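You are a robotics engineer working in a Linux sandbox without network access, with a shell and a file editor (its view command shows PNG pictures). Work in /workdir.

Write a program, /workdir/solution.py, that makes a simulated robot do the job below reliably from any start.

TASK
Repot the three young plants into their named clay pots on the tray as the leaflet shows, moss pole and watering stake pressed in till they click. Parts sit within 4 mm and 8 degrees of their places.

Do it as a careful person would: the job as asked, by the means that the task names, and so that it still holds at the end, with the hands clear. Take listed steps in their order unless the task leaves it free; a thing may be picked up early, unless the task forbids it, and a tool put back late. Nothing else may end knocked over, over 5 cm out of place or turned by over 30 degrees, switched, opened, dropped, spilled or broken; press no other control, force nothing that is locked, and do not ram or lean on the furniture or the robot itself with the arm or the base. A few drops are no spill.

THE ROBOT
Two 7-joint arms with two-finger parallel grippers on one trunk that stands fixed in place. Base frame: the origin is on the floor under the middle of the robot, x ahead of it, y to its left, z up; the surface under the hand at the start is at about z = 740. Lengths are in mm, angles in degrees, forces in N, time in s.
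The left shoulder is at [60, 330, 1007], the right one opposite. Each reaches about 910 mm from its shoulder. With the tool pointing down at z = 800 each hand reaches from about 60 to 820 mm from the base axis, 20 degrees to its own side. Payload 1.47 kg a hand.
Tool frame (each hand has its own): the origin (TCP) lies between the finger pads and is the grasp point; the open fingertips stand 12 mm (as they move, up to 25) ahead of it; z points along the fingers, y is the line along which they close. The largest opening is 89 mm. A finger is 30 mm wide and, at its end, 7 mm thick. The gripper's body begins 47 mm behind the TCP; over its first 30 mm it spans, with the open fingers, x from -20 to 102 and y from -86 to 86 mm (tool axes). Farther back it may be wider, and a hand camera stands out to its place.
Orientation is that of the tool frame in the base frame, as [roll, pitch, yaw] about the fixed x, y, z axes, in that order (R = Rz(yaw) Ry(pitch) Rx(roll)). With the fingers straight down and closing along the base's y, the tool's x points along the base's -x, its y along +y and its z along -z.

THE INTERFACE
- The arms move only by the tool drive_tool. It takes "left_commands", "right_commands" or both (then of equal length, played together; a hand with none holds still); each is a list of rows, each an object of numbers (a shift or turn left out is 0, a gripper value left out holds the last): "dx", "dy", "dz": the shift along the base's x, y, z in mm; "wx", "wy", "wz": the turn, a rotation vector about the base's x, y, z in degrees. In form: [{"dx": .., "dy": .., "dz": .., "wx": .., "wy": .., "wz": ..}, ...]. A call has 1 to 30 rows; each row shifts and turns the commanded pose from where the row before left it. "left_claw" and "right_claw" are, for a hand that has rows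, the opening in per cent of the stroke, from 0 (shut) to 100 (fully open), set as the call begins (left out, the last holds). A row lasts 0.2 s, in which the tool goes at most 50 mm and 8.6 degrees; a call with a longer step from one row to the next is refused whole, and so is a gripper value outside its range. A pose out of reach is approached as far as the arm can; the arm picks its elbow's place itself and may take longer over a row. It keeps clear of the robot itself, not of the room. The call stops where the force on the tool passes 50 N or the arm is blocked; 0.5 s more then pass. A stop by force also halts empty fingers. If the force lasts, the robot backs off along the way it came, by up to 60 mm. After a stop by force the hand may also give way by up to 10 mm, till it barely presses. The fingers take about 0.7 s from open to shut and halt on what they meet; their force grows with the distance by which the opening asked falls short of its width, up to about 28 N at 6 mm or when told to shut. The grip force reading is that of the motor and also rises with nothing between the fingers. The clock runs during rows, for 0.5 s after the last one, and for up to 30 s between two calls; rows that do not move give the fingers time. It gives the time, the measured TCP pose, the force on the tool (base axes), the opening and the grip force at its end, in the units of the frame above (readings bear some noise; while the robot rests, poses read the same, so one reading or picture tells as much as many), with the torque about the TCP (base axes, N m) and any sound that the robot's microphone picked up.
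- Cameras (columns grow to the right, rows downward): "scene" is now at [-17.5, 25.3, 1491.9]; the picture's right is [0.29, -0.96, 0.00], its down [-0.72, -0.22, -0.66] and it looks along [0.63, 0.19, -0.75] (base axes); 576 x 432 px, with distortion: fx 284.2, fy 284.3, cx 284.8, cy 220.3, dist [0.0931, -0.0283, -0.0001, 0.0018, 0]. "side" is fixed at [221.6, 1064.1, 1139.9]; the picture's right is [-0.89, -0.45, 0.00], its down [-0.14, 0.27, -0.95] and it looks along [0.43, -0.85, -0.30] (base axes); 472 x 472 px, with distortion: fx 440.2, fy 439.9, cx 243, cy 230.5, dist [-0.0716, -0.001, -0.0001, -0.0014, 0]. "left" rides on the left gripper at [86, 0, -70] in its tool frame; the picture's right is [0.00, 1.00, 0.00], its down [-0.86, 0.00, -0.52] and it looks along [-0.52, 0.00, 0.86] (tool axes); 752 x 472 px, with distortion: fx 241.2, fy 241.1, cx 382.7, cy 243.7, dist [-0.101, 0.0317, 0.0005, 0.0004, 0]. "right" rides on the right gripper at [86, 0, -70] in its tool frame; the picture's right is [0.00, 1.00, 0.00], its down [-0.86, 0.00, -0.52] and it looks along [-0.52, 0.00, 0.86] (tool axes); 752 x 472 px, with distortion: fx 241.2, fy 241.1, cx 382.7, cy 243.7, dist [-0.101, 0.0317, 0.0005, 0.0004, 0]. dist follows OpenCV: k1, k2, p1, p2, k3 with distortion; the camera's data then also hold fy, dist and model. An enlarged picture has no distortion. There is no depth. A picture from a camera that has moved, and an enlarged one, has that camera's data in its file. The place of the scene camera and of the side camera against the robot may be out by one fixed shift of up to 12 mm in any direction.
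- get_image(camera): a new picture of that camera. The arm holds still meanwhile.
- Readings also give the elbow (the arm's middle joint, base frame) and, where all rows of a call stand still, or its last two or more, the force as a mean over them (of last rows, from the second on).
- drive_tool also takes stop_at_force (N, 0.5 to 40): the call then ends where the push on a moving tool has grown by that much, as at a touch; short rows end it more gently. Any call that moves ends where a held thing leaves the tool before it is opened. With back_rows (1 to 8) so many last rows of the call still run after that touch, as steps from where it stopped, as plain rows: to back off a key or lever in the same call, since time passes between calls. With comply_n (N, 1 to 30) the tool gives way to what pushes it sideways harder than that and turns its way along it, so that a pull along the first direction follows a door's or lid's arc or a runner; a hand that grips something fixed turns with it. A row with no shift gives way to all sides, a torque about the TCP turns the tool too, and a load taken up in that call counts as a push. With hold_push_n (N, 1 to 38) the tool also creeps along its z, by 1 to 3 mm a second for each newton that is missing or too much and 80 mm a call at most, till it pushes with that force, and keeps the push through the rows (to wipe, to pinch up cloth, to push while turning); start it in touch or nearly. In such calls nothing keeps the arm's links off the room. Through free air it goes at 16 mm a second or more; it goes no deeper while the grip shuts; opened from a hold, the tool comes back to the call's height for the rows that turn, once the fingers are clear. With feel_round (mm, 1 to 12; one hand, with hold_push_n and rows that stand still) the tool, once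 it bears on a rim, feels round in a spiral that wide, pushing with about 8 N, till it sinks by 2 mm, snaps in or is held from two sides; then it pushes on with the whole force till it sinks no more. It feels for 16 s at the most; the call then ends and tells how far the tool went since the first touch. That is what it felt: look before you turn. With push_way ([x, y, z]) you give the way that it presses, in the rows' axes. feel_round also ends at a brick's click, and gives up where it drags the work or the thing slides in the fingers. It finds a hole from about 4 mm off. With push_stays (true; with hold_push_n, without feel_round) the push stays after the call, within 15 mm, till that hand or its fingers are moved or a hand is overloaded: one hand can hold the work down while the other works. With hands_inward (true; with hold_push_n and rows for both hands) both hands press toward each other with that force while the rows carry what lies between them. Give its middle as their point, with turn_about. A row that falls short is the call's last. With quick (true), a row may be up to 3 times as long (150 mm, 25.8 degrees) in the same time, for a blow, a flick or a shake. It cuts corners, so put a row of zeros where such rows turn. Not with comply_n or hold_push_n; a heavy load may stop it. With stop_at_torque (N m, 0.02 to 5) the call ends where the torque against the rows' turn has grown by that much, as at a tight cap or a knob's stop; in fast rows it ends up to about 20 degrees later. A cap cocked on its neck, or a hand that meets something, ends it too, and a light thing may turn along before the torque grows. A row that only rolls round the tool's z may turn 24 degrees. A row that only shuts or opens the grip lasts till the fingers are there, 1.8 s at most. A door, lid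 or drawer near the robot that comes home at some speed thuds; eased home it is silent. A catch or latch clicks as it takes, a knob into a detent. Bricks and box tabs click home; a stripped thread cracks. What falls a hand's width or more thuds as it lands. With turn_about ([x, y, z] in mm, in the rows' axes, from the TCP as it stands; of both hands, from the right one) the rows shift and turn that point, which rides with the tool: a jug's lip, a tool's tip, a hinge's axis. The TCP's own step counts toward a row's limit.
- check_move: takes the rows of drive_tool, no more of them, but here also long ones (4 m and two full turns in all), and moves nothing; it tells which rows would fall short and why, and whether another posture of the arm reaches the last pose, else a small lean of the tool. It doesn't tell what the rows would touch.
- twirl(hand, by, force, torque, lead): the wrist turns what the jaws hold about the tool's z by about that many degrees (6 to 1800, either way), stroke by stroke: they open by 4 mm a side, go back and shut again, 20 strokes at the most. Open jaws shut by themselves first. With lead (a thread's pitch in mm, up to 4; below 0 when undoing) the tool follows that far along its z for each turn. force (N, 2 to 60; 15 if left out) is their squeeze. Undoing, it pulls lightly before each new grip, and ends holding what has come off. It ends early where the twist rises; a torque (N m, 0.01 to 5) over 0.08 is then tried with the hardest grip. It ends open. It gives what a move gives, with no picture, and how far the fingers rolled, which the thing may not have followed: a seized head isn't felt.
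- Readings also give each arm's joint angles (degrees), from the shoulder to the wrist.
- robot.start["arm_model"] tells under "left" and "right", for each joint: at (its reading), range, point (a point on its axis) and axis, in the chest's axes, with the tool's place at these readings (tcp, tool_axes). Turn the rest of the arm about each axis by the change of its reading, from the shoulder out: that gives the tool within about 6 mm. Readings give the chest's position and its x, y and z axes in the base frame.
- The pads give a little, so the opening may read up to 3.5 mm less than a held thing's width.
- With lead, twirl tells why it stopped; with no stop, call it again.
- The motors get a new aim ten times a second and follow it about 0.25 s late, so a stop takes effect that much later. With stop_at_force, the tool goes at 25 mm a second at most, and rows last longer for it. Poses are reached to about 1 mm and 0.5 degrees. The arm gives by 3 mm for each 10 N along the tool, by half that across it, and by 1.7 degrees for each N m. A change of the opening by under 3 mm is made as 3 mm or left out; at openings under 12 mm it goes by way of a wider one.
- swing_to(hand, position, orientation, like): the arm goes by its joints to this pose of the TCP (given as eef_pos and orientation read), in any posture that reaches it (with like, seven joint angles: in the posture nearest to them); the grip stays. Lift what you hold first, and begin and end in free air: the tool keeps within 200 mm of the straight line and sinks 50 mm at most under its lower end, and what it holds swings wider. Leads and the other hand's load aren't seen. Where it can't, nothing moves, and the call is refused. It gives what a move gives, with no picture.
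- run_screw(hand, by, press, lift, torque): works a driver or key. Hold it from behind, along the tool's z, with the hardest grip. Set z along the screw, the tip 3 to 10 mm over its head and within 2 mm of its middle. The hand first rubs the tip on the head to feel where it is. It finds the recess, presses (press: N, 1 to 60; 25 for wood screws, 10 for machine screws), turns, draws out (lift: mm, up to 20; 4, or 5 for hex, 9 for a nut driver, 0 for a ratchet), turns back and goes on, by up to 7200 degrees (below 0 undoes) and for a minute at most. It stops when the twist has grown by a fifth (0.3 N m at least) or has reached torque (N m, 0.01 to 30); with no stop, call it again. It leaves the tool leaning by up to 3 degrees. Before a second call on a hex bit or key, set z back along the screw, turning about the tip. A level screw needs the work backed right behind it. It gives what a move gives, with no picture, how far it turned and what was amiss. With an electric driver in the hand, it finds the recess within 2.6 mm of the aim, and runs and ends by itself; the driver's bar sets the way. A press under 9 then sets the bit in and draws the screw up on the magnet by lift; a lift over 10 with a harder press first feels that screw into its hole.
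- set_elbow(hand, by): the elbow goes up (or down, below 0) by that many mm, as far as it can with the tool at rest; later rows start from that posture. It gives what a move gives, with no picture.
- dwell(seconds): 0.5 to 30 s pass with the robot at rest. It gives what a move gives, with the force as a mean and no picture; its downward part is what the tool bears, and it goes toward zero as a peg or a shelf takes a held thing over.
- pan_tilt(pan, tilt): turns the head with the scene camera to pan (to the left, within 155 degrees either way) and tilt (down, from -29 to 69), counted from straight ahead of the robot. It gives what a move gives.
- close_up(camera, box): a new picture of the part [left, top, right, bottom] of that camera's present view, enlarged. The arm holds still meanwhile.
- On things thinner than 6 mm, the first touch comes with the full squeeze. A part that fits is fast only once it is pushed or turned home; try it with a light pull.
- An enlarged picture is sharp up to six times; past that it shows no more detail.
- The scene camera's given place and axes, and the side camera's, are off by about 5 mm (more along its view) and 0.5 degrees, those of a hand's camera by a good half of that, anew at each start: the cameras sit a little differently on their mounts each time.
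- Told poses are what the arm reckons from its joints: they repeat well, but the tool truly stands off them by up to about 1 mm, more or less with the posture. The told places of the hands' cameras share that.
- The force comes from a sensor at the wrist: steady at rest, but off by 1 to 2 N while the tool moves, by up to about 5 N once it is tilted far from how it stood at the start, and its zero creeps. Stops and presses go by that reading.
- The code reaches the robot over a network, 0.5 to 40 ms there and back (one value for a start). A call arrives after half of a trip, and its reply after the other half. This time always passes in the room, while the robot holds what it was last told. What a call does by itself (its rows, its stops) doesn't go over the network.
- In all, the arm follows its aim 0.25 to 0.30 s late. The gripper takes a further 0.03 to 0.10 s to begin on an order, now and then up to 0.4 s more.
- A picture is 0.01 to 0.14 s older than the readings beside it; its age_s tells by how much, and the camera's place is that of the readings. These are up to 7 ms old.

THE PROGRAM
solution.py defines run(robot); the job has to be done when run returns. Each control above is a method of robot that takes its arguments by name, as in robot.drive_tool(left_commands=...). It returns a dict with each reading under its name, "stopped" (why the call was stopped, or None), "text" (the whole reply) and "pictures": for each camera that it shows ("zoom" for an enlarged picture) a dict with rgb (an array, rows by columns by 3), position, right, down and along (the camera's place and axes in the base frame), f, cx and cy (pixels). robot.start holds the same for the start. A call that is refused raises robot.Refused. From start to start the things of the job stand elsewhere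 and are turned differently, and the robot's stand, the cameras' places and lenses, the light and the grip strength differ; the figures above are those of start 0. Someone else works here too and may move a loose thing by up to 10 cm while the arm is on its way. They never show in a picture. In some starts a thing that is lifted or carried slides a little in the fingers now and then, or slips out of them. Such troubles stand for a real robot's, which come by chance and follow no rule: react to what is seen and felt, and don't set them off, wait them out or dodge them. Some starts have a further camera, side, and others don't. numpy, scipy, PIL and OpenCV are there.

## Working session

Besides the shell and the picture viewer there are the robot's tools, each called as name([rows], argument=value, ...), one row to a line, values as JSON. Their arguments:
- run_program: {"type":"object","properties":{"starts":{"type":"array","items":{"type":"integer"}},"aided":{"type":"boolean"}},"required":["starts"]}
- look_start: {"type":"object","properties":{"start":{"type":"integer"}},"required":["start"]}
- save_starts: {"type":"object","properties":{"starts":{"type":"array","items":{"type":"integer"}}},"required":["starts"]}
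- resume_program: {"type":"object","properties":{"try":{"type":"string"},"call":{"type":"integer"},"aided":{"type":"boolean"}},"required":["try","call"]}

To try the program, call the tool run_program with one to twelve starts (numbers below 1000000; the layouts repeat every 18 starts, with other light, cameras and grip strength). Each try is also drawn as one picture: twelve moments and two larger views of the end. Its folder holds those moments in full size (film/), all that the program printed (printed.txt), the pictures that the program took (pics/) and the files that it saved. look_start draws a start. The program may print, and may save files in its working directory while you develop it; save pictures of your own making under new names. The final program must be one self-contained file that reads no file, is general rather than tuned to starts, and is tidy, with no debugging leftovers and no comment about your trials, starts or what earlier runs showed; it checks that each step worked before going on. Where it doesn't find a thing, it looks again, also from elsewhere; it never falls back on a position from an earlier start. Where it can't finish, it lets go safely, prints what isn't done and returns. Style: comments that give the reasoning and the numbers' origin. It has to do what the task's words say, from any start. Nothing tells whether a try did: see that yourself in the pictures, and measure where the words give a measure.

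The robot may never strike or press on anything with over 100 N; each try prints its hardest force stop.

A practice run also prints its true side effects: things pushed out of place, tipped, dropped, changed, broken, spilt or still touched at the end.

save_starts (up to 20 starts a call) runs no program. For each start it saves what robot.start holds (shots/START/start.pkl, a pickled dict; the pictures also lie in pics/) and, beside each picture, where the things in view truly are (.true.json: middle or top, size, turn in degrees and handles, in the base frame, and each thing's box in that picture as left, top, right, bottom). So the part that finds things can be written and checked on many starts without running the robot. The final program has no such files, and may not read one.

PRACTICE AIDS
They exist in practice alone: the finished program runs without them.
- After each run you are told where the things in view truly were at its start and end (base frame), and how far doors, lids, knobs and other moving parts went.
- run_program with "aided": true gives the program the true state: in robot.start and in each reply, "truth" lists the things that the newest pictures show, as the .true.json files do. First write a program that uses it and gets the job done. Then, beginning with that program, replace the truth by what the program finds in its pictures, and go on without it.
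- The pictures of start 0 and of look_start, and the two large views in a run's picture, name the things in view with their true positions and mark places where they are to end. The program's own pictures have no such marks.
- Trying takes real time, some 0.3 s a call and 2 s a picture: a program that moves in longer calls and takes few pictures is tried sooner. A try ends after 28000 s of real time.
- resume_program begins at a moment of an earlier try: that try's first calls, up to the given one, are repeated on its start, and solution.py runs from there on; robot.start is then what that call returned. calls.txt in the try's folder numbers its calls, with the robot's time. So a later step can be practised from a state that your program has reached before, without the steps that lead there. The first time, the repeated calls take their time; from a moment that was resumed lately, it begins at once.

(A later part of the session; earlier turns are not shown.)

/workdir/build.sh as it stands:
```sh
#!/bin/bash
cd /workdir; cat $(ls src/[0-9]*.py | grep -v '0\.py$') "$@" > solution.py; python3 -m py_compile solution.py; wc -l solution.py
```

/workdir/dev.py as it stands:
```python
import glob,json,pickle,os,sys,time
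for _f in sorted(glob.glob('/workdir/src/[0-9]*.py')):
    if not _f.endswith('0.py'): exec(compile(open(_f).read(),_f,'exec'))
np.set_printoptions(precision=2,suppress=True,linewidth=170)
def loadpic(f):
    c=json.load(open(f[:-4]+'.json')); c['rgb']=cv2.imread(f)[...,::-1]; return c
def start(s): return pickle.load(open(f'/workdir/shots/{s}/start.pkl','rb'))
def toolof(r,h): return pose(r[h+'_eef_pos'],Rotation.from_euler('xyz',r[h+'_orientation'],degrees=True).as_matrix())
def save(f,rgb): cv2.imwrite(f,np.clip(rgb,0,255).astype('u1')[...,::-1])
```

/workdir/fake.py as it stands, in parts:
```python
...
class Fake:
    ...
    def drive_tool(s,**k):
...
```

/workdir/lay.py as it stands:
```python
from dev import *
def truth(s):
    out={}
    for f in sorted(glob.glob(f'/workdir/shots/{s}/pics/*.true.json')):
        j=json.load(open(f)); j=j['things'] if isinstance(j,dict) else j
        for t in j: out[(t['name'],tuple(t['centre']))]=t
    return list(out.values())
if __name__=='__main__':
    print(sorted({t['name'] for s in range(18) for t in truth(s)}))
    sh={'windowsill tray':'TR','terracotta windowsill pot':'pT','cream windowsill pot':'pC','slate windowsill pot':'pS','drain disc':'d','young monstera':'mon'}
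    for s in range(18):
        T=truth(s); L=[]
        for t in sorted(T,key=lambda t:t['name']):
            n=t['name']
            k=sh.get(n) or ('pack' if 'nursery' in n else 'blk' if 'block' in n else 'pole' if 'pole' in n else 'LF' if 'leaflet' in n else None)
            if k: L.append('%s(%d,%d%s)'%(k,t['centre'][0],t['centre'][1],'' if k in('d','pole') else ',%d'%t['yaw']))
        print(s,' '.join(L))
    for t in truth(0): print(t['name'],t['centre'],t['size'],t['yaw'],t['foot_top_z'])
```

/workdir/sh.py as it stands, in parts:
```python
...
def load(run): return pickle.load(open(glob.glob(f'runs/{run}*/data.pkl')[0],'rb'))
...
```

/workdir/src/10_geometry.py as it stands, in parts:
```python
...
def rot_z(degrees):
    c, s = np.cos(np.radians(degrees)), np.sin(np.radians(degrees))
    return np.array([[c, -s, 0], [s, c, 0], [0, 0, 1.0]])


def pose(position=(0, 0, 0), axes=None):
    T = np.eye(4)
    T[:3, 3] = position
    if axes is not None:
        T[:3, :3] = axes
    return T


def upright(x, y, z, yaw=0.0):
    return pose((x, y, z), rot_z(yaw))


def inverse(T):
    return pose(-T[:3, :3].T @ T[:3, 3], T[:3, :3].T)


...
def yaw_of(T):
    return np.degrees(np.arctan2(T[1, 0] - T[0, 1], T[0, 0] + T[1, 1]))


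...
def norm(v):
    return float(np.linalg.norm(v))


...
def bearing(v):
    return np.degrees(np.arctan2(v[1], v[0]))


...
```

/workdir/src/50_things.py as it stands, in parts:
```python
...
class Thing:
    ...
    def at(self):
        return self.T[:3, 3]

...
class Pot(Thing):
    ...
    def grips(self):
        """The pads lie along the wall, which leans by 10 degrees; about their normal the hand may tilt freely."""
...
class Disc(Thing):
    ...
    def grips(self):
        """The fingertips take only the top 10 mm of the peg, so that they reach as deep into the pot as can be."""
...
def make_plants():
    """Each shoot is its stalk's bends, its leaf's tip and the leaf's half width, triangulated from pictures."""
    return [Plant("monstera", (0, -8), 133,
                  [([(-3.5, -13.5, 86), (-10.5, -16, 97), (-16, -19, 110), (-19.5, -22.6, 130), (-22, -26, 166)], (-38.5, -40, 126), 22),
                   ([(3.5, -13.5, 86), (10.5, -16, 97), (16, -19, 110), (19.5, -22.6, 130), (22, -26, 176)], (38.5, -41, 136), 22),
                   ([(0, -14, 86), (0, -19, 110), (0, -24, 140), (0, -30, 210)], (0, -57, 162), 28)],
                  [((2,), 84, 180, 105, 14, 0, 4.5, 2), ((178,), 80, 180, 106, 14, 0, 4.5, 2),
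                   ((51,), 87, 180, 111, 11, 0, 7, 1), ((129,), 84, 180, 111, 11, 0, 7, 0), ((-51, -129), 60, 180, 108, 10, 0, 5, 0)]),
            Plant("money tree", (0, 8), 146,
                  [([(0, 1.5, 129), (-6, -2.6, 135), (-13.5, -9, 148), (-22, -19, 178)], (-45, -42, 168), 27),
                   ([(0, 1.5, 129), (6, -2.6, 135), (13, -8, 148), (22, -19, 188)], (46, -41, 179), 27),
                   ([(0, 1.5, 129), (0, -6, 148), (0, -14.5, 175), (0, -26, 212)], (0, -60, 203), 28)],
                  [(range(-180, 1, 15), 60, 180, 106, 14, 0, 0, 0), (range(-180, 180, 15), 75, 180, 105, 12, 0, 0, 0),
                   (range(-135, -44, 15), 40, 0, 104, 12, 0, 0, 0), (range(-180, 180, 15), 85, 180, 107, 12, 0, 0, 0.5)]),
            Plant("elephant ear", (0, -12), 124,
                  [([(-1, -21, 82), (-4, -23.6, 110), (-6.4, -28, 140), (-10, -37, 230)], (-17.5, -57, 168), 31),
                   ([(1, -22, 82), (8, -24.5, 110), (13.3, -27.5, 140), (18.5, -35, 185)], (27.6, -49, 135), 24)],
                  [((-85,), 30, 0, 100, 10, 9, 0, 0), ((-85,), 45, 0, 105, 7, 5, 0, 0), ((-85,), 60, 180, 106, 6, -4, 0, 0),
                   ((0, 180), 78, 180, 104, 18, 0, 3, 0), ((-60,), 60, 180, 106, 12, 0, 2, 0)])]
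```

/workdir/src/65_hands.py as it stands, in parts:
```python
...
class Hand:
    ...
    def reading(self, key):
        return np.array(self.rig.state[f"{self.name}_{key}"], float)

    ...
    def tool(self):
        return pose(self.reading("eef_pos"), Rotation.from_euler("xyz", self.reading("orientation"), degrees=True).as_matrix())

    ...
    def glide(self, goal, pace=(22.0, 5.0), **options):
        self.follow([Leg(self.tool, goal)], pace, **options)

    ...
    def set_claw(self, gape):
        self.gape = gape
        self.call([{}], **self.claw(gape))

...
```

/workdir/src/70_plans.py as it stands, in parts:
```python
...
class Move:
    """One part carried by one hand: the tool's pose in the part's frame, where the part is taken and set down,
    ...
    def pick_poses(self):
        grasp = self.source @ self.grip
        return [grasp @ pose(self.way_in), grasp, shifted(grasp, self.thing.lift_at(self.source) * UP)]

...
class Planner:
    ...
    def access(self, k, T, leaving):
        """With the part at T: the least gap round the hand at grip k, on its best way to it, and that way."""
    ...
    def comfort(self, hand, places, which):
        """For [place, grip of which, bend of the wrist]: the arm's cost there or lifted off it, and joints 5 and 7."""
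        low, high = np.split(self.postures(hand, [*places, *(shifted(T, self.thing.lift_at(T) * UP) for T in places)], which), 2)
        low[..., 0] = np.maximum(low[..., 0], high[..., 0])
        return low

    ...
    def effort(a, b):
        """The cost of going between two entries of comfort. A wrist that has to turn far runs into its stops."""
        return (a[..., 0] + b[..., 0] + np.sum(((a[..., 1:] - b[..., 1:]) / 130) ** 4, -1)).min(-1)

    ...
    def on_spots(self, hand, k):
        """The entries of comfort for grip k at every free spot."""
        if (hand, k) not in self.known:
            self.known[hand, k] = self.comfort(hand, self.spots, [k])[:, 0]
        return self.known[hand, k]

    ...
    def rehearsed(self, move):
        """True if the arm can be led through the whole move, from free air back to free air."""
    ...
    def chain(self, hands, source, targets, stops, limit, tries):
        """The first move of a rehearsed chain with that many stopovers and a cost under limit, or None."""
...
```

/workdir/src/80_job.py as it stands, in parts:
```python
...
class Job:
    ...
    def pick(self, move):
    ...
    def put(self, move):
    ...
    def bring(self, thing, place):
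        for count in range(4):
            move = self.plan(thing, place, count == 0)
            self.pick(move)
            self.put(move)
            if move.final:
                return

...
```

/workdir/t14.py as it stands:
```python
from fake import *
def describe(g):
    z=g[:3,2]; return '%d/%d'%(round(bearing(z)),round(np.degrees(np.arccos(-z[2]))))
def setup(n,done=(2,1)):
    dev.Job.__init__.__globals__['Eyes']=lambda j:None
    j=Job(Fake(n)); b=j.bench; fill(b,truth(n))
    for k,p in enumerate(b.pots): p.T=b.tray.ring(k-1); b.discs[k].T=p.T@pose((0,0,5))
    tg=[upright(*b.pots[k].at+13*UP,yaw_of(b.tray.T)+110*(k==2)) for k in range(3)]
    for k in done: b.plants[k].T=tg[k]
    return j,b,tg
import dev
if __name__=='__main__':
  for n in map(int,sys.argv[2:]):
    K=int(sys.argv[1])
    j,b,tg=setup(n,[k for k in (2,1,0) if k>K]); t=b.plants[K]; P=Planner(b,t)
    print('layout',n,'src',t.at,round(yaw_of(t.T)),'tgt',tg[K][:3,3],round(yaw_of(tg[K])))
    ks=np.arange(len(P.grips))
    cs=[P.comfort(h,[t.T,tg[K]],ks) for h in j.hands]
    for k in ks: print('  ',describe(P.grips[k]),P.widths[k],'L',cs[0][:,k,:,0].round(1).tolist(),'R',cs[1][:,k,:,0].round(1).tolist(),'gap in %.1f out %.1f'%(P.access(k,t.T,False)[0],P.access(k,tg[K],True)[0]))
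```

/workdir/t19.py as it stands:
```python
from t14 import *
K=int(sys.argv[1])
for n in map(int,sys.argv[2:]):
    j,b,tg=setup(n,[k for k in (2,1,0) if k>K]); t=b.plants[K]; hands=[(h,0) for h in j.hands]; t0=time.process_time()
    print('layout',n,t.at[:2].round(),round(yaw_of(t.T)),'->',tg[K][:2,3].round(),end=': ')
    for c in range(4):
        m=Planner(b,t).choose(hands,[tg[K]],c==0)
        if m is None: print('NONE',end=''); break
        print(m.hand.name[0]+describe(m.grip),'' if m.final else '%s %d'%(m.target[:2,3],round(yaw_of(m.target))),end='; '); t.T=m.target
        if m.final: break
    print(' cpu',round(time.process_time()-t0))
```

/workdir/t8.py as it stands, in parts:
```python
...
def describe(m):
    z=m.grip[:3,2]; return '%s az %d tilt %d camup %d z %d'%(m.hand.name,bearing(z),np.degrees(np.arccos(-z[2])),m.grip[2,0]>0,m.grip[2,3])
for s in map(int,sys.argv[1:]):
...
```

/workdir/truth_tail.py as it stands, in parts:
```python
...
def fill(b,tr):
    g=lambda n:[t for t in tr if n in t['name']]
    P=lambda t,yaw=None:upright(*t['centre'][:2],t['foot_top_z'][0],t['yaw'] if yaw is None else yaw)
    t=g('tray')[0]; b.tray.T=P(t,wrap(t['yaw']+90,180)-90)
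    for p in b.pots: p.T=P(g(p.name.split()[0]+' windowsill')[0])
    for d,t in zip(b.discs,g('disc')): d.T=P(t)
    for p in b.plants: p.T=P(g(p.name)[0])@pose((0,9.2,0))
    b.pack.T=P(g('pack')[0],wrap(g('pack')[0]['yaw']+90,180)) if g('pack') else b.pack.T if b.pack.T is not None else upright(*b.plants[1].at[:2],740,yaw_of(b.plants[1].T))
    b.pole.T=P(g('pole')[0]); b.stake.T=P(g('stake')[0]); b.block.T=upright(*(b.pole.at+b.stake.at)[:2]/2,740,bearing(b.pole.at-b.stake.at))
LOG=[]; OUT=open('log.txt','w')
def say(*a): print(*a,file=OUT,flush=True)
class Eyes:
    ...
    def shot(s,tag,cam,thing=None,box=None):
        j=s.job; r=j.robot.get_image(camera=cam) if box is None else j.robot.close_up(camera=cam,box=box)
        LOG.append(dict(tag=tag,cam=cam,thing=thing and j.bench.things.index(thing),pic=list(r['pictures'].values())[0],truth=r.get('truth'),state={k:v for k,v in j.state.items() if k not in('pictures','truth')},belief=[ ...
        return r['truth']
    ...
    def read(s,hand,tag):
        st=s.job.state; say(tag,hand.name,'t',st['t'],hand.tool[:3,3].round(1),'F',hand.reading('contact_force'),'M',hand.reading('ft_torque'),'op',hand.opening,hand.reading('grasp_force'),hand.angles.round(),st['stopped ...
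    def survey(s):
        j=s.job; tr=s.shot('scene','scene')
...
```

```bash
cd /workdir && python3 - <<'E'
p='src/50_things.py'; s=open(p).read()
s=s.replace("""((-51, -129), 60, 180, 108, 10, 0, 5, 0)]""","""((-55, -125), 60, 180, 104, 11, 0, 5, 0),
                   ((43,), 73, 180, 101, 8, 0, 7, 1), ((137,), 70, 180, 101, 8, 0, 7, 1), ((-60, -120), 42, 0, 99, 10, 0, 5, 0)]""")
open(p,'w').write(s)
E
python3 t14.py 0 7 16 2;(OMP_NUM_THREADS=1 timeout 560 python3 -u t19.py 0 0 1 2 3 4 5 6 7 8 > o1 2>&1 & OMP_NUM_THREADS=1 timeout 560 python3 -u t19.py 0 9 10 11 12 13 14 15 16 17 > o2 2>&1; wait); cat o1 o2; python3 lay.py
```

```text
layout 7 src [ 828.93 -202.04  748.  ] 13 tgt [731.36 229.98 757.  ] -91
   2/84 24 L [[inf, inf], [0.6, inf]] R [[3.2, inf], [inf, inf]] gap in -1.0 out 3.0
   177/80 24 L [[inf, inf], [inf, inf]] R [[inf, inf], [inf, inf]] gap in -1.0 out -1.0
   51/87 34 L [[inf, inf], [1.4, 0.3]] R [[2.6, inf], [inf, inf]] gap in -1.0 out 4.2
   128/84 34 L [[inf, inf], [0.8, 1.8]] R [[inf, inf], [5.1, 1.7]] gap in -1.0 out 2.6
   -52/60 32 L [[inf, inf], [inf, inf]] R [[0.7, inf], [inf, inf]] gap in -1.0 out -1.0
   -128/60 32 L [[inf, inf], [inf, inf]] R [[inf, inf], [inf, inf]] gap in -1.0 out -1.0
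   45/73 31 L [[inf, inf], [0.5, 0.0]] R [[1.3, inf], [inf, inf]] gap in 6.1 out -1.0
   134/70 31 L [[inf, inf], [1.4, 0.4]] R [[inf, inf], [2.3, 0.1]] gap in -1.0 out -1.0
   -54/42 32 L [[inf, inf], [inf, inf]] R [[0.5, inf], [inf, inf]] gap in -1.0 out -1.0
   -126/42 32 L [[inf, inf], [inf, inf]] R [[inf, inf], [inf, inf]] gap in -1.0 out -1.0
layout 16 src [ 766.4  -209.94  748.  ] 10 tgt [723.64 224.98 757.  ] -89
   2/84 24 L [[inf, inf], [0.9, inf]] R [[inf, inf], [inf, inf]] gap in -1.0 out 3.0
   177/80 24 L [[inf, inf], [inf, inf]] R [[inf, inf], [inf, inf]] gap in -1.0 out -1.0
   51/87 34 L [[inf, inf], [1.4, 0.5]] R [[0.3, inf], [inf, inf]] gap in -1.0 out 4.2
   128/84 34 L [[inf, inf], [0.8, 1.4]] R [[inf, inf], [inf, 0.7]] gap in -1.0 out 2.6
   -52/60 32 L [[inf, inf], [inf, inf]] R [[inf, inf], [inf, inf]] gap in -1.0 out -1.0
   -128/60 32 L [[inf, inf], [inf, inf]] R [[inf, inf], [inf, inf]] gap in -1.0 out -1.0
   45/73 31 L [[inf, inf], [0.5, 0.1]] R [[1.3, inf], [inf, inf]] gap in 6.1 out -1.0
   134/70 31 L [[inf, inf], [1.3, 1.1]] R [[inf, inf], [1.3, 0.0]] gap in -1.0 out -1.0
   -54/42 32 L [[inf, inf], [inf, inf]] R [[0.0, inf], [inf, inf]] gap in -1.0 out -1.0
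   -126/42 32 L [[inf, inf], [inf, inf]] R [[inf, inf], [inf, inf]] gap in 6.4 out -1.0
layout 2 src [811.2  -91.84 748.  ] 5 tgt [707. 341. 757.] -90
   2/84 24 L [[4.3, inf], [1.1, inf]] R [[2.1, inf], [inf, inf]] gap in -1.0 out 3.0
   177/80 24 L [[inf, inf], [0.5, inf]] R [[inf, inf], [inf, inf]] gap in -1.0 out -1.0
   51/87 34 L [[inf, inf], [1.1, 1.3]] R [[0.2, inf], [inf, inf]] gap in 4.5 out 4.2
   128/84 34 L [[inf, inf], [1.1, 0.7]] R [[inf, inf], [inf, inf]] gap in -1.0 out 2.6
   -52/60 32 L [[inf, inf], [inf, inf]] R [[inf, inf], [inf, inf]] gap in -1.0 out -1.0
   -128/60 32 L [[inf, inf], [inf, inf]] R [[inf, inf], [inf, inf]] gap in -1.0 out -1.0
   45/73 31 L [[inf, inf], [0.8, 1.1]] R [[0.5, inf], [inf, inf]] gap in 6.1 out -1.0
   134/70 31 L [[inf, inf], [0.5, 1.1]] R [[inf, inf], [inf, inf]] gap in -1.0 out -1.0
   -54/42 32 L [[inf, inf], [inf, inf]] R [[inf, inf], [inf, inf]] gap in -1.0 out 2.2
   -126/42 32 L [[inf, inf], [inf, inf]] R [[inf, inf], [inf, inf]] gap in -1.0 out -1.0
layout 0 [ 792. -131.] -15 -> [724. 366.]: r45/73 [490. 310.] 0; l-126/42 [560. 310.] -160; l51/87 ;  cpu 32
layout 1 [ 793. -228.] 24 -> [726. 202.]: r-54/42 [420. -40.] -60; r128/84 ;  cpu 3
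layout 2 [811. -92.] 5 -> [707. 341.]: r45/73 [560. 310.] 20; l-126/42 [560. 310.] -160; l51/87 ;  cpu 19
layout 3 [ 748. -223.] -3 -> [741. 235.]: r-54/42 [420. -40.] -120; l128/84 ;  cpu 7
layout 4 [ 713. -173.] 12 -> [724. 288.]: r-54/42 [560. 170.] 80; l-126/42 [490. 100.] 180; l128/84 ;  cpu 23
layout 5 [ 814. -155.] -21 -> [703. 378.]: r45/73 [490. 310.] 0; l-126/42 [560. 380.] -140; l51/87 ;  cpu 21
layout 6 [ 681. -163.] 6 -> [708. 268.]: r45/73 [420. 380.] 0; l128/84 ;  cpu 22
layout 7 [ 829. -202.] 13 -> [731. 230.]: r45/73 [ 490. -180.] 60; l-54/42 [490. 170.] 180; l51/87 ;  cpu 44
layout 8 [ 829. -274.] -20 -> [739. 284.]: r45/73 [420. 170.] -20; l128/84 ;  cpu 16
layout 9 [ 729. -204.] -4 -> [731. 290.]: r-54/42 [560. 170.] 100; l-128/60 [560. 310.] -160; l128/84 ;  cpu 29
layout 10 [819. -58.] 1 -> [720. 365.]: r45/73 [ 630. -180.] 60; r-54/42 [420. -40.] 160; l128/84 ;  cpu 37
layout 11 [ 792. -224.] -4 -> [737. 207.]: r45/73 [490. 310.] -20; l128/84 ;  cpu 23
layout 12 [ 747. -105.] 8 -> [709. 322.]: r45/73 [420. 380.] 0; l128/84 ;  cpu 10
layout 13 [ 776. -175.] -2 -> [734. 276.]: r45/73 [420. 310.] 0; l128/84 ;  cpu 11
layout 14 [773. -81.] 20 -> [741. 362.]: r-54/42 [ 420. -250.] -160; l128/84 ;  cpu 3
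layout 15 [ 816. -165.] -25 -> [720. 365.]: r45/73 [ 560. -180.] -100; l128/84 ;  cpu 11
layout 16 [ 766. -210.] 10 -> [724. 225.]: r45/73 [560. 170.] 20; l-126/42 [490. 240.] -60; r128/84 ;  cpu 46
layout 17 [ 744. -224.] -1 -> [739. 191.]: r45/73 [ 420. -110.] 80; l-126/42 [560. 240.] -160; l51/87 ;  cpu 24
['cane block', 'cedar slat', 'cream windowsill pot', 'drain disc', 'leaflet', 'moss pole', 'nursery pack', 'slate windowsill pot', 'terracotta windowsill pot', 'watering stake', 'windowsill tray', 'young elephant ear', 'young money tree', 'young monstera']
0 blk(472,95,-94) pC(384,504,-98) d(582,313) d(602,227) d(600,78) pole(502,93) pack(681,-102,-105) pS(430,219,-81) pT(717,583,16) TR(724,231,-90) mon(790,-140,-15)
1 blk(559,-90,-93) pC(482,494,152) d(550,157) d(586,14) d(386,-42) pole(589,-92) pack(688,-275,-66) pS(418,184,-19) pT(740,418,-91) TR(728,67,-89) mon(797,-236,24)
2 blk(564,30,-96) pC(495,410,-89) d(494,525) d(567,211) d(453,123) pole(594,27) pack(697,-103,-85) pS(416,256,-56) pT(707,539,10) TR(707,206,-90) mon(812,-101,5)
3 blk(565,-104,-101) pC(553,427,-30) d(579,96) d(506,4) d(452,136) pole(594,-109) pack(634,-216,-93) pS(472,270,-103) pT(733,515,-88) TR(734,100,-93) mon(748,-232,-3)
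4 blk(494,-33,-84) pC(395,428,117) d(586,183) d(494,128) d(584,66) pole(524,-30) pack(602,-197,-78) pS(459,266,-101) pT(681,556,20) TR(726,153,-89) mon(715,-182,12)
5 pC(477,608,-3) d(537,303) d(397,219) d(492,-24) pole(535,137) pS(456,458,-176) pT(683,608,-29) TR(708,243,-88) mon(811,-164,-21)
6 blk(556,-36,-99) pC(439,461,96) d(379,15) d(557,98) d(860,-30) pole(586,-40) pack(567,-176,-84) pS(523,264,46) pT(708,437,170) TR(708,133,-90) mon(682,-172,6)
7 blk(512,-60,-86) pC(599,571,5) d(593,136) d(599,456) d(552,41) pole(542,-58) pS(493,253,94) pT(722,425,166) TR(729,95,-91) mon(831,-211,13)
8 blk(590,-60,-67) pC(490,503,-81) d(604,173) d(589,83) d(459,84) pole(617,-48) pack(722,-236,-110) pS(505,326,-87) pT(722,512,61) TR(739,149,-90) mon(826,-283,-20)
9 blk(552,-62,-62) pC(521,527,-29) d(601,242) d(437,154) d(581,76) pole(579,-48) pack(614,-196,-94) pS(519,352,170) pT(716,461,-151) TR(724,155,-93) mon(728,-213,-4)
10 blk(561,45,-89) pC(454,592,-64) d(378,94) d(611,211) d(491,165) pole(591,46) pack(704,-60,-89) pS(479,304,-84) pT(686,597,-163) TR(720,230,-90) mon(819,-67,1)
11 pC(508,479,-5) d(666,358) d(484,162) d(513,64) pole(571,-90) pack(677,-216,-94) pS(553,330,-171) pT(654,480,93) TR(732,72,88) mon(791,-233,-4)
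12 blk(535,11,-104) pC(533,644,117) d(463,223) d(573,132) d(470,329) pole(564,4) pack(633,-121,-82) pS(515,463,-36) pT(729,558,3) TR(716,187,-87) mon(748,-114,8)
13 blk(565,-62,-90) pC(559,529,73) d(499,163) d(427,-78) d(514,54) pole(595,-62) pack(662,-172,-92) pS(543,307,2) pT(721,513,69) TR(722,142,-95) mon(776,-184,-2)
14 blk(542,44,-89) pC(532,650,7) d(560,333) d(572,142) d(421,128) pole(572,45) pack(665,-120,-70) pS(511,481,98) pT(732,550,111) TR(732,227,-94) mon(776,-90,20)
15 blk(569,41,-90) pC(514,606,111) d(491,215) d(522,125) d(592,268) LF(934,330,-92) pole(599,41) pack(711,-117,-115) pS(467,405,114) pT(724,608,-55) TR(720,230,-90) mon(812,-173,-25)
16 blk(565,-112,-90) pC(451,443,-90) d(442,64) d(573,159) d(586,24) pole(595,-112) pack(654,-230,-80) pS(479,304,-171) pT(712,486,12) TR(726,90,-89) mon(768,-219,10)
17 blk(470,32,-110) pC(512,498,-20) d(488,181) d(570,147) d(437,-80) pole(498,22) pack(629,-222,-91) pS(501,331,-64) pT(727,422,140) TR(732,56,87) mon(744,-233,-1)
windowsill tray [724.0, 231.0, 750.0] [410.0, 125.0, 20.0] -90.0 [740.0, 760.0]
terracotta windowsill pot [717.0, 583.0, 790.0] [110.0, 110.0, 101.0] 16.0 [740.0, 841.0]
drain disc [582.0, 313.0, 755.0] [56.0, 56.0, 31.0] 23.0 [740.0, 771.0]
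young monstera [790.0, -140.0, 861.0] [87.0, 100.0, 225.0] -15.0 [748.0, 973.0]
cream windowsill pot [384.0, 504.0, 790.0] [110.0, 110.0, 101.0] -98.0 [740.0, 841.0]
drain disc [602.0, 227.0, 755.0] [56.0, 56.0, 31.0] -93.0 [740.0, 771.0]
young money tree [679.0, -112.0, 856.0] [104.0, 102.0, 217.0] -15.0 [748.0, 965.0]
slate windowsill pot [430.0, 219.0, 790.0] [110.0, 110.0, 101.0] -81.0 [740.0, 841.0]
drain disc [600.0, 78.0, 755.0] [56.0, 56.0, 31.0] -71.0 [740.0, 771.0]
young elephant ear [568.0, -81.0, 872.0] [82.0, 100.0, 249.0] -15.0 [748.0, 997.0]
moss pole [502.0, 93.0, 857.0] [25.0, 25.0, 222.0] -94.0 [746.0, 968.0]
watering stake [442.0, 97.0, 808.0] [28.0, 28.0, 124.0] -94.0 [746.0, 870.0]
cane block [472.0, 95.0, 759.0] [60.0, 116.0, 38.0] -94.0 [740.0, 778.0]
nursery pack [681.0, -102.0, 777.0] [93.0, 321.0, 75.0] -105.0 [740.0, 815.0]
cedar slat [525.0, -415.0, 750.0] [200.0, 20.0, 20.0] -88.0 [740.0, 760.0]
cedar slat [577.0, -419.0, 750.0] [200.0, 20.0, 20.0] -91.0 [740.0, 760.0]
```

```bash
cd /workdir && python3 - <<'E'
p='src/80_job.py'; s=open(p).read()
s=s.replace("""        for count in range(4):
""","""        for count in range(4):
            if norm(thing.at - place[:3, 3]) < 6:
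                return
""")
open(p,'w').write(s)
p='truth_tail.py'; s=open(p).read()
s=s.replace("""    for d,t in zip(b.discs,g('disc')): d.T=P(t)""","""    for d,p in zip(b.discs,b.pots): d.T=p.T@pose((0,0,5))
    for d,t in zip(b.discs,g('disc')): d.T=P(t)""")
s=s.replace("""[l for l in st['text'].split('\\n') if any(w in l for w in('sound','heard','click','thud'))] or '')""","""{k:v for k,v in st.items() if k not in s.job.robot.start and k!='stopped'} or '',[l for l in st['text'].split('\\n') if any(w in l for w in('sound','heard','click','thud'))] or '')""")
open(p,'w').write(s)
E
./build.sh truth_tail.py
```

```text
1342 solution.py
```

resume_program(try="010_start2", call=172, aided=true)

```text
start 2: the program ran to its end; ended at 336 s after 36 calls; force stops 0; side effects: rp monstera is still touched; picture: runs/014_start2/film.png
truly, at the start (base frame, mm): windowsill tray middle [707.0, 206.0, 750.0], turned -90.0 degrees; terracotta windowsill pot middle [707.0, 539.0, 790.0], turned 10.0 degrees; drain disc middle [494.0, 525.0, 755.0], turned 143.0 degrees; young monstera middle [812.0, -101.0, 861.0], turned 5.0 degrees; cream windowsill pot middle [495.0, 410.0, 790.0], turned -89.0 degrees; drain disc middle [567.0, 211.0, 755.0], turned 15.0 degrees; young money tree middle [698.0, -113.0, 856.0], turned 5.0 degrees; slate windowsill pot middle [416.0, 256.0, 790.0], turned -56.0 degrees; drain disc middle [453.0, 123.0, 755.0], turned 149.0 degrees; young elephant ear middle [583.0, -123.0, 872.0], turned 5.0 degrees; moss pole middle [594.0, 27.0, 857.0], turned -96.0 degrees; watering stake middle [534.0, 33.0, 808.0], turned -96.0 degrees; cane block middle [564.0, 30.0, 759.0], turned -96.0 degrees; cedar slat middle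 [525.0, -415.0, 750.0], turned -88.0 degrees; nursery pack middle [697.0, -103.0, 777.0], turned -85.0 degrees; cedar slat middle [577.0, -419.0, 750.0], turned -91.0 degrees
truly, at the end (base frame, mm): windowsill tray middle [707.0, 206.0, 750.0], turned -90.0 degrees; terracotta windowsill pot middle [708.0, 340.0, 794.0], turned 91.0 degrees; young monstera middle [568.0, 293.0, 856.0], turned -8.0 degrees; cream windowsill pot middle [707.0, 205.0, 794.0], turned -90.0 degrees; young money tree middle [697.0, 206.0, 865.0], turned -88.0 degrees; slate windowsill pot middle [706.0, 72.0, 794.0], turned -90.0 degrees; young elephant ear middle [709.0, 61.0, 881.0], turned 24.0 degrees; moss pole middle [594.0, 27.0, 857.0], turned -96.0 degrees; watering stake middle [534.0, 33.0, 808.0], turned -96.0 degrees; cane block middle [564.0, 30.0, 759.0], turned -96.0 degrees; leaflet middle [909.0, 383.0, 873.0], turned -85.0 degrees; nursery pack middle [697.0, -103.0, 777.0], turned -84.0 degrees
run
    try: job.work()
         ~~~~~~~~^^
  File "solution.py", line 1280, in work
    self.bring(bench.plants[k], upright(*bench.pots[k].at + (Pot.FLOOR + Disc.THICK) * UP, yaw_of(bench.tray.T) + 110 * (k == 2)))
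    ~~~~~~~~~~^^^^^^^^^^^^^^^^^^^^^^^^^^^^^^^^^^^^^^^^^^^^^^^^^^^^^^^^^^^^^^^^^^^^^^^^^^^^^^^^^^^^^^^^^^^^^^^^^^^^^^^^^^^^^^^^^^^^
  File "solution.py", line 1267, in bring
    self.pick(move)
    ~~~~~~~~~^^^^^^
  File "solution.py", line 1218, in pick
    raise Trouble(f"the fingers did not close on the {thing.name}")
<run_path>.Trouble: the fingers did not close on the monstera
```

```bash
cd /workdir && cut -c1-260 runs/014_start2/log.txt | head -40; cat sh.py; python3 sh.py 014_start2
```

```text
--- entry monstera right t 287.8 [ 764.6 -168.3  873.6] F [3.  0.1 2.2] M [-0.24  0.33  0.32] op 52.8 0.0 [  16.   43.  -17.   96.  116.   57. -127.]  {"right joints allow a turn about the tool's z of": [300.0, -50.0]} 
   truth monstera [812.0, -101.0, 861.0] [87.0, 100.0, 225.0] yaw 6.0 tilt 0 [748.0, 973.0] | belief [811.  -91.9 748. ] 6.0 diff [0. 0. 0.]
gripped az 45 tilt 73 camup 1 right t 293.9 [ 806.1 -115.1  852.8] F [3.1 0.1 2.3] M [-0.23  0.34  0.29] op 28.9 27.6 [  18.   53.  -15.   81.  118.   52. -123.]  {'left_mean force': [0.16, 0.26, -0.53], 'right_mean force': [3.14, 0.22, 2.21], "right joints al
lifted right t 297.2 [ 806.4 -116.   958.4] F [3.1 0.4 0.3] M [-0.27  0.34  0.29] op 28.9 26.9 [  19.   42.  -16.   83.  110.   49. -112.]  {"right joints allow a turn about the tool's z of": [290.0, -60.0]} 
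   truth monstera [812.0, -102.0, 966.0] [87.0, 100.0, 225.0] yaw 7.0 tilt 1 [853.0, 1079.0] | belief [811.3 -93.  853.5] 6.0 diff [-0.4  0.2 -0.5]
above right t 304.5 [560.8 286.8 885.4] F [3.5 0.6 0. ] M [-0.26  0.26  0.39] op 28.9 26.9 [  52.   48.   -3.   79.  142.   26. -140.]  {"right joints allow a turn about the tool's z of": [360.0, -110.0]} 
   truth monstera [563.0, 301.0, 893.0] [87.0, 100.0, 225.0] yaw 21.0 tilt 1 [780.0, 1006.0] | belief [559.9 311.1 780.7] 19.8 diff [-0.2 -1.5 -0.7]
near right t 307.3 [560.5 286.  879.9] F [ 3.4  0.5 -0.4] M [-0.23  0.24  0.39] op 28.9 27.3 [  52.   49.   -3.   79.  142.   26. -140.]  {"right joints allow a turn about the tool's z of": [360.0, -110.0]} 
seated [0.2 1.  0.1] right t 311.2 [561.  287.2 844.9] F [3.5 0.3 2.2] M [-0.2   0.27  0.4 ] op 28.9 27.2 [  52.   53.   -4.   78.  146.   30. -143.] stopped in row 15 (right hand): the force on the tool changed by as much as was asked; the commanded pose now 
out right t 315.6 [532.9 226.6 865. ] F [3.5 0.6 1.6] M [-0.21  0.23  0.41] op 60.8 0.0 [  50.   39.   -5.   99.  147.   36. -147.]  {"right joints allow a turn about the tool's z of": [360.0, -100.0]} 
   truth monstera [563.0, 301.0, 853.0] [87.0, 100.0, 225.0] yaw 21.0 tilt 0 [740.0, 965.0] | belief [559.9 312.5 740.5] 20.0 diff [-0.2 -2.9 -0.5]
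--- entry monstera left t 329.7 [582.2 355.5 900.4] F [0.6 0.2 0. ] M [ 0.    0.09 -0.04] op 53.6 0.0 [-12.  31.  -8.  91.  38.  87.  52.]  {"left joints allow a turn about the tool's z of": [290.0, -130.0]} 
   truth monstera [563.0, 301.0, 853.0] [87.0, 100.0, 225.0] yaw 21.0 tilt 0 [740.0, 965.0] | belief [559.7 309.6 740. ] 21.0 diff [0. 0. 0.]
Traceback (most recent call last):
  File "solution.py", line 1340, in run
    try: job.work()
         ~~~~~~~~^^
  File "solution.py", line 1280, in work
    self.bring(bench.plants[k], upright(*bench.pots[k].at + (Pot.FLOOR + Disc.THICK) * UP, yaw_of(bench.tray.T) + 110 * (k == 2)))
    ~~~~~~~~~~^^^^^^^^^^^^^^^^^^^^^^^^^^^^^^^^^^^^^^^^^^^^^^^^^^^^^^^^^^^^^^^^^^^^^^^^^^^^^^^^^^^^^^^^^^^^^^^^^^^^^^^^^^^^^^^^^^^^
  File "solution.py", line 1267, in bring
    self.pick(move)
    ~~~~~~~~~^^^^^^
  File "solution.py", line 1218, in pick
    raise Trouble(f"the fingers did not close on the {thing.name}")
<run_path>.Trouble: the fingers did not close on the monstera
from rectv import *
def load(run): return pickle.load(open(glob.glob(f'runs/{run}*/data.pkl')[0],'rb'))
if __name__=='__main__':
    D=load(sys.argv[1])
    if len(sys.argv)==2:
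        print([(i,d['tag'],d['cam'][0],d['thing']) for i,d in enumerate(D['data'])])
    else:
        ims=[]
        for i in sys.argv[2:]:
            d=D['data'][int(i)]; im=np.ascontiguousarray(d['pic']['rgb']).copy(); cv2.putText(im,f"{i} {d['tag']}",(5,18),0,.6,(255,255,0),2); ims.append(im)
        sheet('a.png',ims,2)
[(0, 'scene', 's', None), (1, 'scene', 's', None), (2, 'entry', 'r', 9), (3, 'lifted', 'r', 9), (4, 'above', 'r', 9), (5, 'above', 's', 9), (6, 'out', 'r', 9), (7, 'entry', 'l', 9)]
```

```bash
cd /workdir && cat > exp_tail.py <<'E'
def describe(g):
    z=g[:3,2]; return 'az %d tilt %d camup %d z %d'%(round(bearing(z)),round(np.degrees(np.arccos(-z[2]))),g[2,0]>0,g[2,3])
def tp(tr,thing):
    t=min([t for t in tr if all(w in t['name'] for w in thing.name.split())],key=lambda t:norm(np.array(t['centre'][:2])-thing.at[:2]))
    return upright(*t['centre'][:2],t['foot_top_z'][0],t['yaw'])@pose((0,9.2,0)),t['tilt']
class Quiet(Eyes):
    err=(0,0,0,0)
    def rep(s,tag,hand,th):
        T,tilt=tp(s.shot(tag,hand.name,th),th); D=inverse(th.T)@T; s.line+=' | %s d%s yaw%.0f tilt%d'%(tag,D[:3,3].round().astype(int),yaw_of(D),tilt); return T
    def before_pick(s,hand,thing):
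        s.line=''; T,_=tp(s.shot('entry',hand.name,thing),thing); s.T=T; az=bearing(hand.tool[:3,2]); e=s.err
        thing.T=upright(*T[:3,3]+rot_z(az)@e[:3],yaw_of(T)+e[3])
    def gripped(s,hand): s.line+='op %.1f'%hand.opening; hand.load.T=s.T; hand.hold=inverse(hand.tool)@s.T
    def lifted(s,hand): s.rep('lift',hand,hand.load)
    def before_put(s,hand,move,final): s.rep('above',hand,hand.load)
    def near_put(s,hand): pass
    def seated(s,hand,seat): s.line+=' | seat %.1f'%(hand.tool[2,3]-seat[2,3])
    def after_put(s,hand,thing): thing.T=s.rep('out',hand,thing); say('     ',s.line)
def trials(job,th,seq):
    e=job.eyes
    for (k,err),(k2,_) in zip(seq,seq[1:]+seq[-1:]):
        P=Planner(job.bench,th); gi,wi=P.access(k,th.T,False); say('==',th.name,k,describe(P.grips[k]),'w',P.widths[k],'gap %.1f'%gi,'err',err)
        if wi is None: continue
        nxt=np.min([P.on_spots(h,k2)[...,0].min(-1) for h in job.hands],0); c=[]
        for h in job.hands:
            cost=P.effort(P.comfort(h,[th.T],[k])[0,0],P.on_spots(h,k))+np.minimum(nxt,50)+np.array([norm(s[:3,3]-th.at) for s in P.spots])/300
            c+=[(cost[j],h,j) for j in np.argsort(cost)[:30] if np.isfinite(cost[j])]
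        for cost,h,j in sorted(c,key=lambda c:c[0])[:40]:
            wo=P.access(k,P.spots[j],True)[1]
            if wo is None or P.access(k2,P.spots[j],False)[0]<2: continue
            m=Move(h,th,k,th.T,P.spots[j],wi,wo); m.final=False
            if P.rehearsed(m): break
        else: say('   no move'); continue
        e.err=np.array(err,float)
        try: job.pick(m); job.put(m)
        except Trouble as t:
            say('     TROUBLE',t,e.line,h.opening)
            if h.load is not None: raise
            h.set_claw(m.release+10); h.glide(m.pick_poses()[0]); e.line=''; th.T=e.rep('after',h,th); say('     ',e.line)
def run(robot):
    job=Job(robot); b=job.bench; job.eyes=e=Quiet(job); L,R=job.hands
    try:
        e.survey()
        EXP(job,b,e,L,R)
    except Exception: traceback.print_exc(file=OUT); print(traceback.format_exc()[-300:])
    pickle.dump(dict(start=robot.start,data=LOG),open('data.pkl','wb')); OUT.close()
E
python3 - <<'E'
p='/workdir/src/50_things.py'; s=open(p).read()
s=s.replace(""", ((-60, -120), 42, 0, 99, 10, 0, 5, 0)]""","]").replace("((-55, -125), 60, 180, 104, 11, 0, 5, 0)","((-51, -129), 60, 180, 105, 12, 0, 5, 0)")
open(p,'w').write(s)
E
cat > e1.py <<'E'
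def EXP(job,b,e,L,R):
    # 0:2 1:178 2:51 3:129 4:-51 5:-129 6:43 7:137 ; err = along, across, up, yaw
    Z=(0,0,0,0)
    trials(job,b.plants[0],[(6,(-2,2,0,4)),(4,Z),(3,Z),(3,(-2,2,0,4)),(3,(-2,-2,0,-4)),(3,(2,0,0,-4)),(7,Z),(7,(-2,0,0,4)),(7,(-2,0,0,-4)),(5,Z),(5,(-2,0,0,4)),(5,(-2,0,0,-4)),(2,Z),(2,(-2,0,0,4)),(2,(-2,0,0,-4)),(0,Z),(0,(-2,0,0,4)),(6,(-2,0,0,-4)),(4,(-2,0,0,4)),(4,(-2,0,0,-4))])
E
./build.sh truth_tail.py exp_tail.py e1.py
```

```text
1392 solution.py
```

resume_program(try="010_start2", call=172, aided=true)

```text
start 2: the program ran to its end; ended at 314 s after 32 calls; force stops 0; side effects: none; picture: runs/015_start2/film.png
truly, at the start (base frame, mm): windowsill tray middle [707.0, 206.0, 750.0], turned -90.0 degrees; terracotta windowsill pot middle [707.0, 539.0, 790.0], turned 10.0 degrees; drain disc middle [494.0, 525.0, 755.0], turned 143.0 degrees; young monstera middle [812.0, -101.0, 861.0], turned 5.0 degrees; cream windowsill pot middle [495.0, 410.0, 790.0], turned -89.0 degrees; drain disc middle [567.0, 211.0, 755.0], turned 15.0 degrees; young money tree middle [698.0, -113.0, 856.0], turned 5.0 degrees; slate windowsill pot middle [416.0, 256.0, 790.0], turned -56.0 degrees; drain disc middle [453.0, 123.0, 755.0], turned 149.0 degrees; young elephant ear middle [583.0, -123.0, 872.0], turned 5.0 degrees; moss pole middle [594.0, 27.0, 857.0], turned -96.0 degrees; watering stake middle [534.0, 33.0, 808.0], turned -96.0 degrees; cane block middle [564.0, 30.0, 759.0], turned -96.0 degrees; cedar slat middle [525.0, -415.0, 750.0], turned -88.0 degrees; nursery pack middle [697.0, -103.0, 777.0], turned -85.0 degrees; cedar slat middle [577.0, -419.0, 750.0], turned -91.0 degrees
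truly, at the end (base frame, mm): windowsill tray middle [707.0, 206.0, 750.0], turned -90.0 degrees; terracotta windowsill pot middle [708.0, 340.0, 794.0], turned 91.0 degrees; drain disc middle [709.0, 341.0, 764.0], turned 152.0 degrees; young monstera middle [431.0, -40.0, 853.0], turned 83.0 degrees; cream windowsill pot middle [707.0, 205.0, 794.0], turned -90.0 degrees; young money tree middle [697.0, 206.0, 865.0], turned -88.0 degrees; slate windowsill pot middle [706.0, 72.0, 794.0], turned -90.0 degrees; young elephant ear middle [709.0, 61.0, 881.0], turned 24.0 degrees; moss pole middle [594.0, 27.0, 857.0], turned -96.0 degrees; watering stake middle [534.0, 33.0, 808.0], turned -96.0 degrees; cane block middle [564.0, 30.0, 759.0], turned -96.0 degrees; nursery pack middle [697.0, -103.0, 777.0], turned -84.0 degrees; cedar slat middle [525.0, -415.0, 750.0], turned -88.0 degrees; cedar slat middle [577.0, -419.0, 750.0], turned -91.0 degrees
^^^^^
  File "solution.py", line 909, in glide
    self.follow([Leg(self.tool, goal)], pace, **options)
    ~~~~~~~~~~~^^^^^^^^^^^^^^^^^^^^^^^^^^^^^^^^^^^^^^^^^
  File "solution.py", line 906, in follow
    raise Trouble(f"the {self.name} arm fell short")
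<run_path>.Trouble: the left arm fell short
```

```bash
cd /workdir && cut -c1-260 runs/015_start2/log.txt | head -60
```

```text
== monstera 6 az 45 tilt 73 camup 1 z 105 w 31 gap 6.1 err (-2, 2, 0, 4)
      op 28.5 | lift d[-1  2  0] yaw2 tilt1 | above d[-1  1 -2] yaw3 tilt2 | seat 0.1 | out d[ 2 -2  0] yaw3 tilt0
== monstera 4 az -48 tilt 60 camup 1 z 110 w 33 gap 9.1 err (0, 0, 0, 0)
     TROUBLE the left arm fell short op 28.5 | lift d[-1  2  0] yaw2 tilt1 | above d[-1  1 -2] yaw3 tilt2 | seat 0.1 | out d[ 2 -2  0] yaw3 tilt0 54.7
Traceback (most recent call last):
  File "solution.py", line 1377, in trials
    try: job.pick(m); job.put(m)
         ~~~~~~~~^^^
  File "solution.py", line 1208, in pick
    hand.follow(legs, **hand.claw(move.gape))
    ~~~~~~~~~~~^^^^^^^^^^^^^^^^^^^^^^^^^^^^^^
  File "solution.py", line 906, in follow
    raise Trouble(f"the {self.name} arm fell short")
<run_path>.Trouble: the left arm fell short

During handling of the above exception, another exception occurred:

Traceback (most recent call last):
  File "solution.py", line 1386, in run
    EXP(job,b,e,L,R)
    ~~~^^^^^^^^^^^^^
  File "solution.py", line 1392, in EXP
    trials(job,b.plants[0],[(6,(-2,2,0,4)),(4,Z),(3,Z),(3,(-2,2,0,4)),(3,(-2,-2,0,-4)),(3,(2,0,0,-4)),(7,Z),(7,(-2,0,0,4)),(7,(-2,0,0,-4)),(5,Z),(5,(-2,0,0,4)),(5,(-2,0,0,-4)),(2,Z),(2,(-2,0,0,4)),(2,(-2,0,0,-4)),(0,Z),(0,(-2,0,0,4)),(6,(-2,0,0,-4)),(4,(-2,0,0
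    ~~~~~~^^^^^^^^^^^^^^^^^^^^^^^^^^^^^^^^^^^^^^^^^^^^^^^^^^^^^^^^^^^^^^^^^^^^^^^^^^^^^^^^^^^^^^^^^^^^^^^^^^^^^^^^^^^^^^^^^^^^^^^^^^^^^^^^^^^^^^^^^^^^^^^^^^^^^^^^^^^^^^^^^^^^^^^^^^^^^^^^^^^^^^^^^^^^^^^^^^^^^^^^^^^^^^^^^^^^^^^^^^^^^^^^^^^^^^^^^^^^^^^^^^^^^^^^^^
  File "solution.py", line 1381, in trials
    h.set_claw(m.release+10); h.glide(m.pick_poses()[0]); e.line=''; th.T=e.rep('after',h,th); say('     ',e.line)
                              ~~~~~~~^^^^^^^^^^^^^^^^^^^
  File "solution.py", line 909, in glide
    self.follow([Leg(self.tool, goal)], pace, **options)
    ~~~~~~~~~~~^^^^^^^^^^^^^^^^^^^^^^^^^^^^^^^^^^^^^^^^^
  File "solution.py", line 906, in follow
    raise Trouble(f"the {self.name} arm fell short")
<run_path>.Trouble: the left arm fell short
```

```bash
cd /workdir && ls runs/015_start2 runs/015_start2/film; tail -6 runs/015_start2/calls.txt | cut -c1-900
```

```text
runs/015_start2:
calls.txt
data.pkl
film
film.png
log.txt
pics
printed.txt
solution.py

runs/015_start2/film:
00_264s.png
01_264s.png
02_264s.png
03_264s.png
04_271s.png
05_271s.png
06_286s.png
07_286s.png
08_304s.png
09_304s.png
10_314s.png
11_314s.png
199 303.5 s drive_tool
200 305.7 s swing_to
201 310.6 s swing_to
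202 312.1 s drive_tool
203 313.3 s drive_tool
204 314.0 s drive_tool
```

View /workdir/runs/015_start2/film.png

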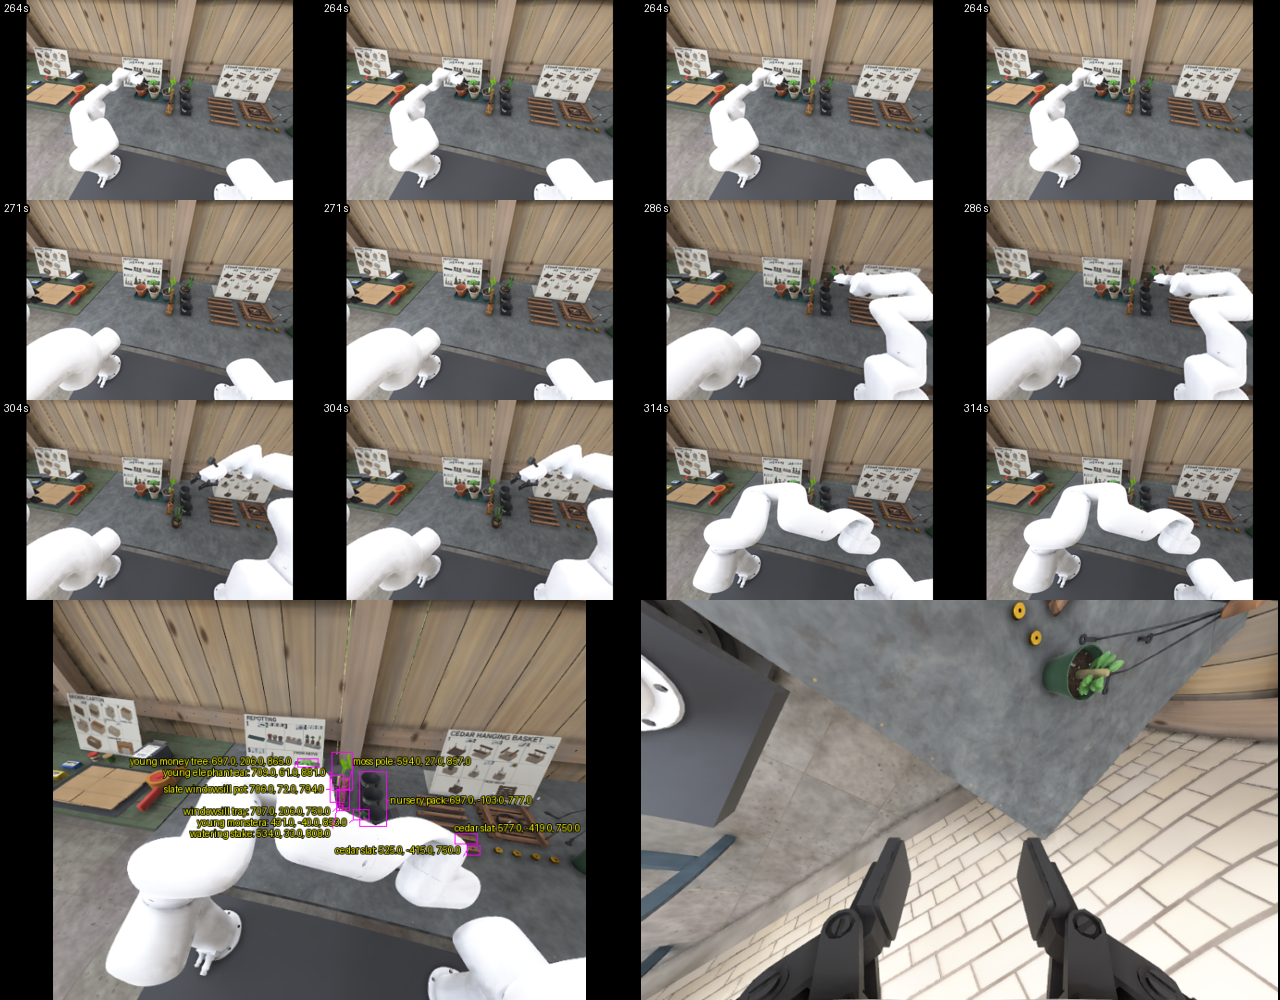

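```bash
cd /workdir && cat > e2.py <<'E'
def run(robot):
    job=Job(robot); L,R=job.hands
    print(L.tool[:3,3],L.angles,R.angles,R.reading('elbow'),L.reading('elbow')); print(L.kinematics.chain(L.angles)[1].round())
    for d in ((0,0,-200),(0,-100,0),(-100,0,0),(0,0,-100)):
        r=robot.check_move(left_commands=[dict(dx=d[0]/10,dy=d[1]/10,dz=d[2]/10)]*10); print(d,r['text'][:700], [k for k in r if k not in robot.start])
    r=robot.drive_tool(left_commands=[dict(dz=-30)]*5); print(r['text'][:1500])
E
./build.sh truth_tail.py e2.py
```

```text
1348 solution.py
```

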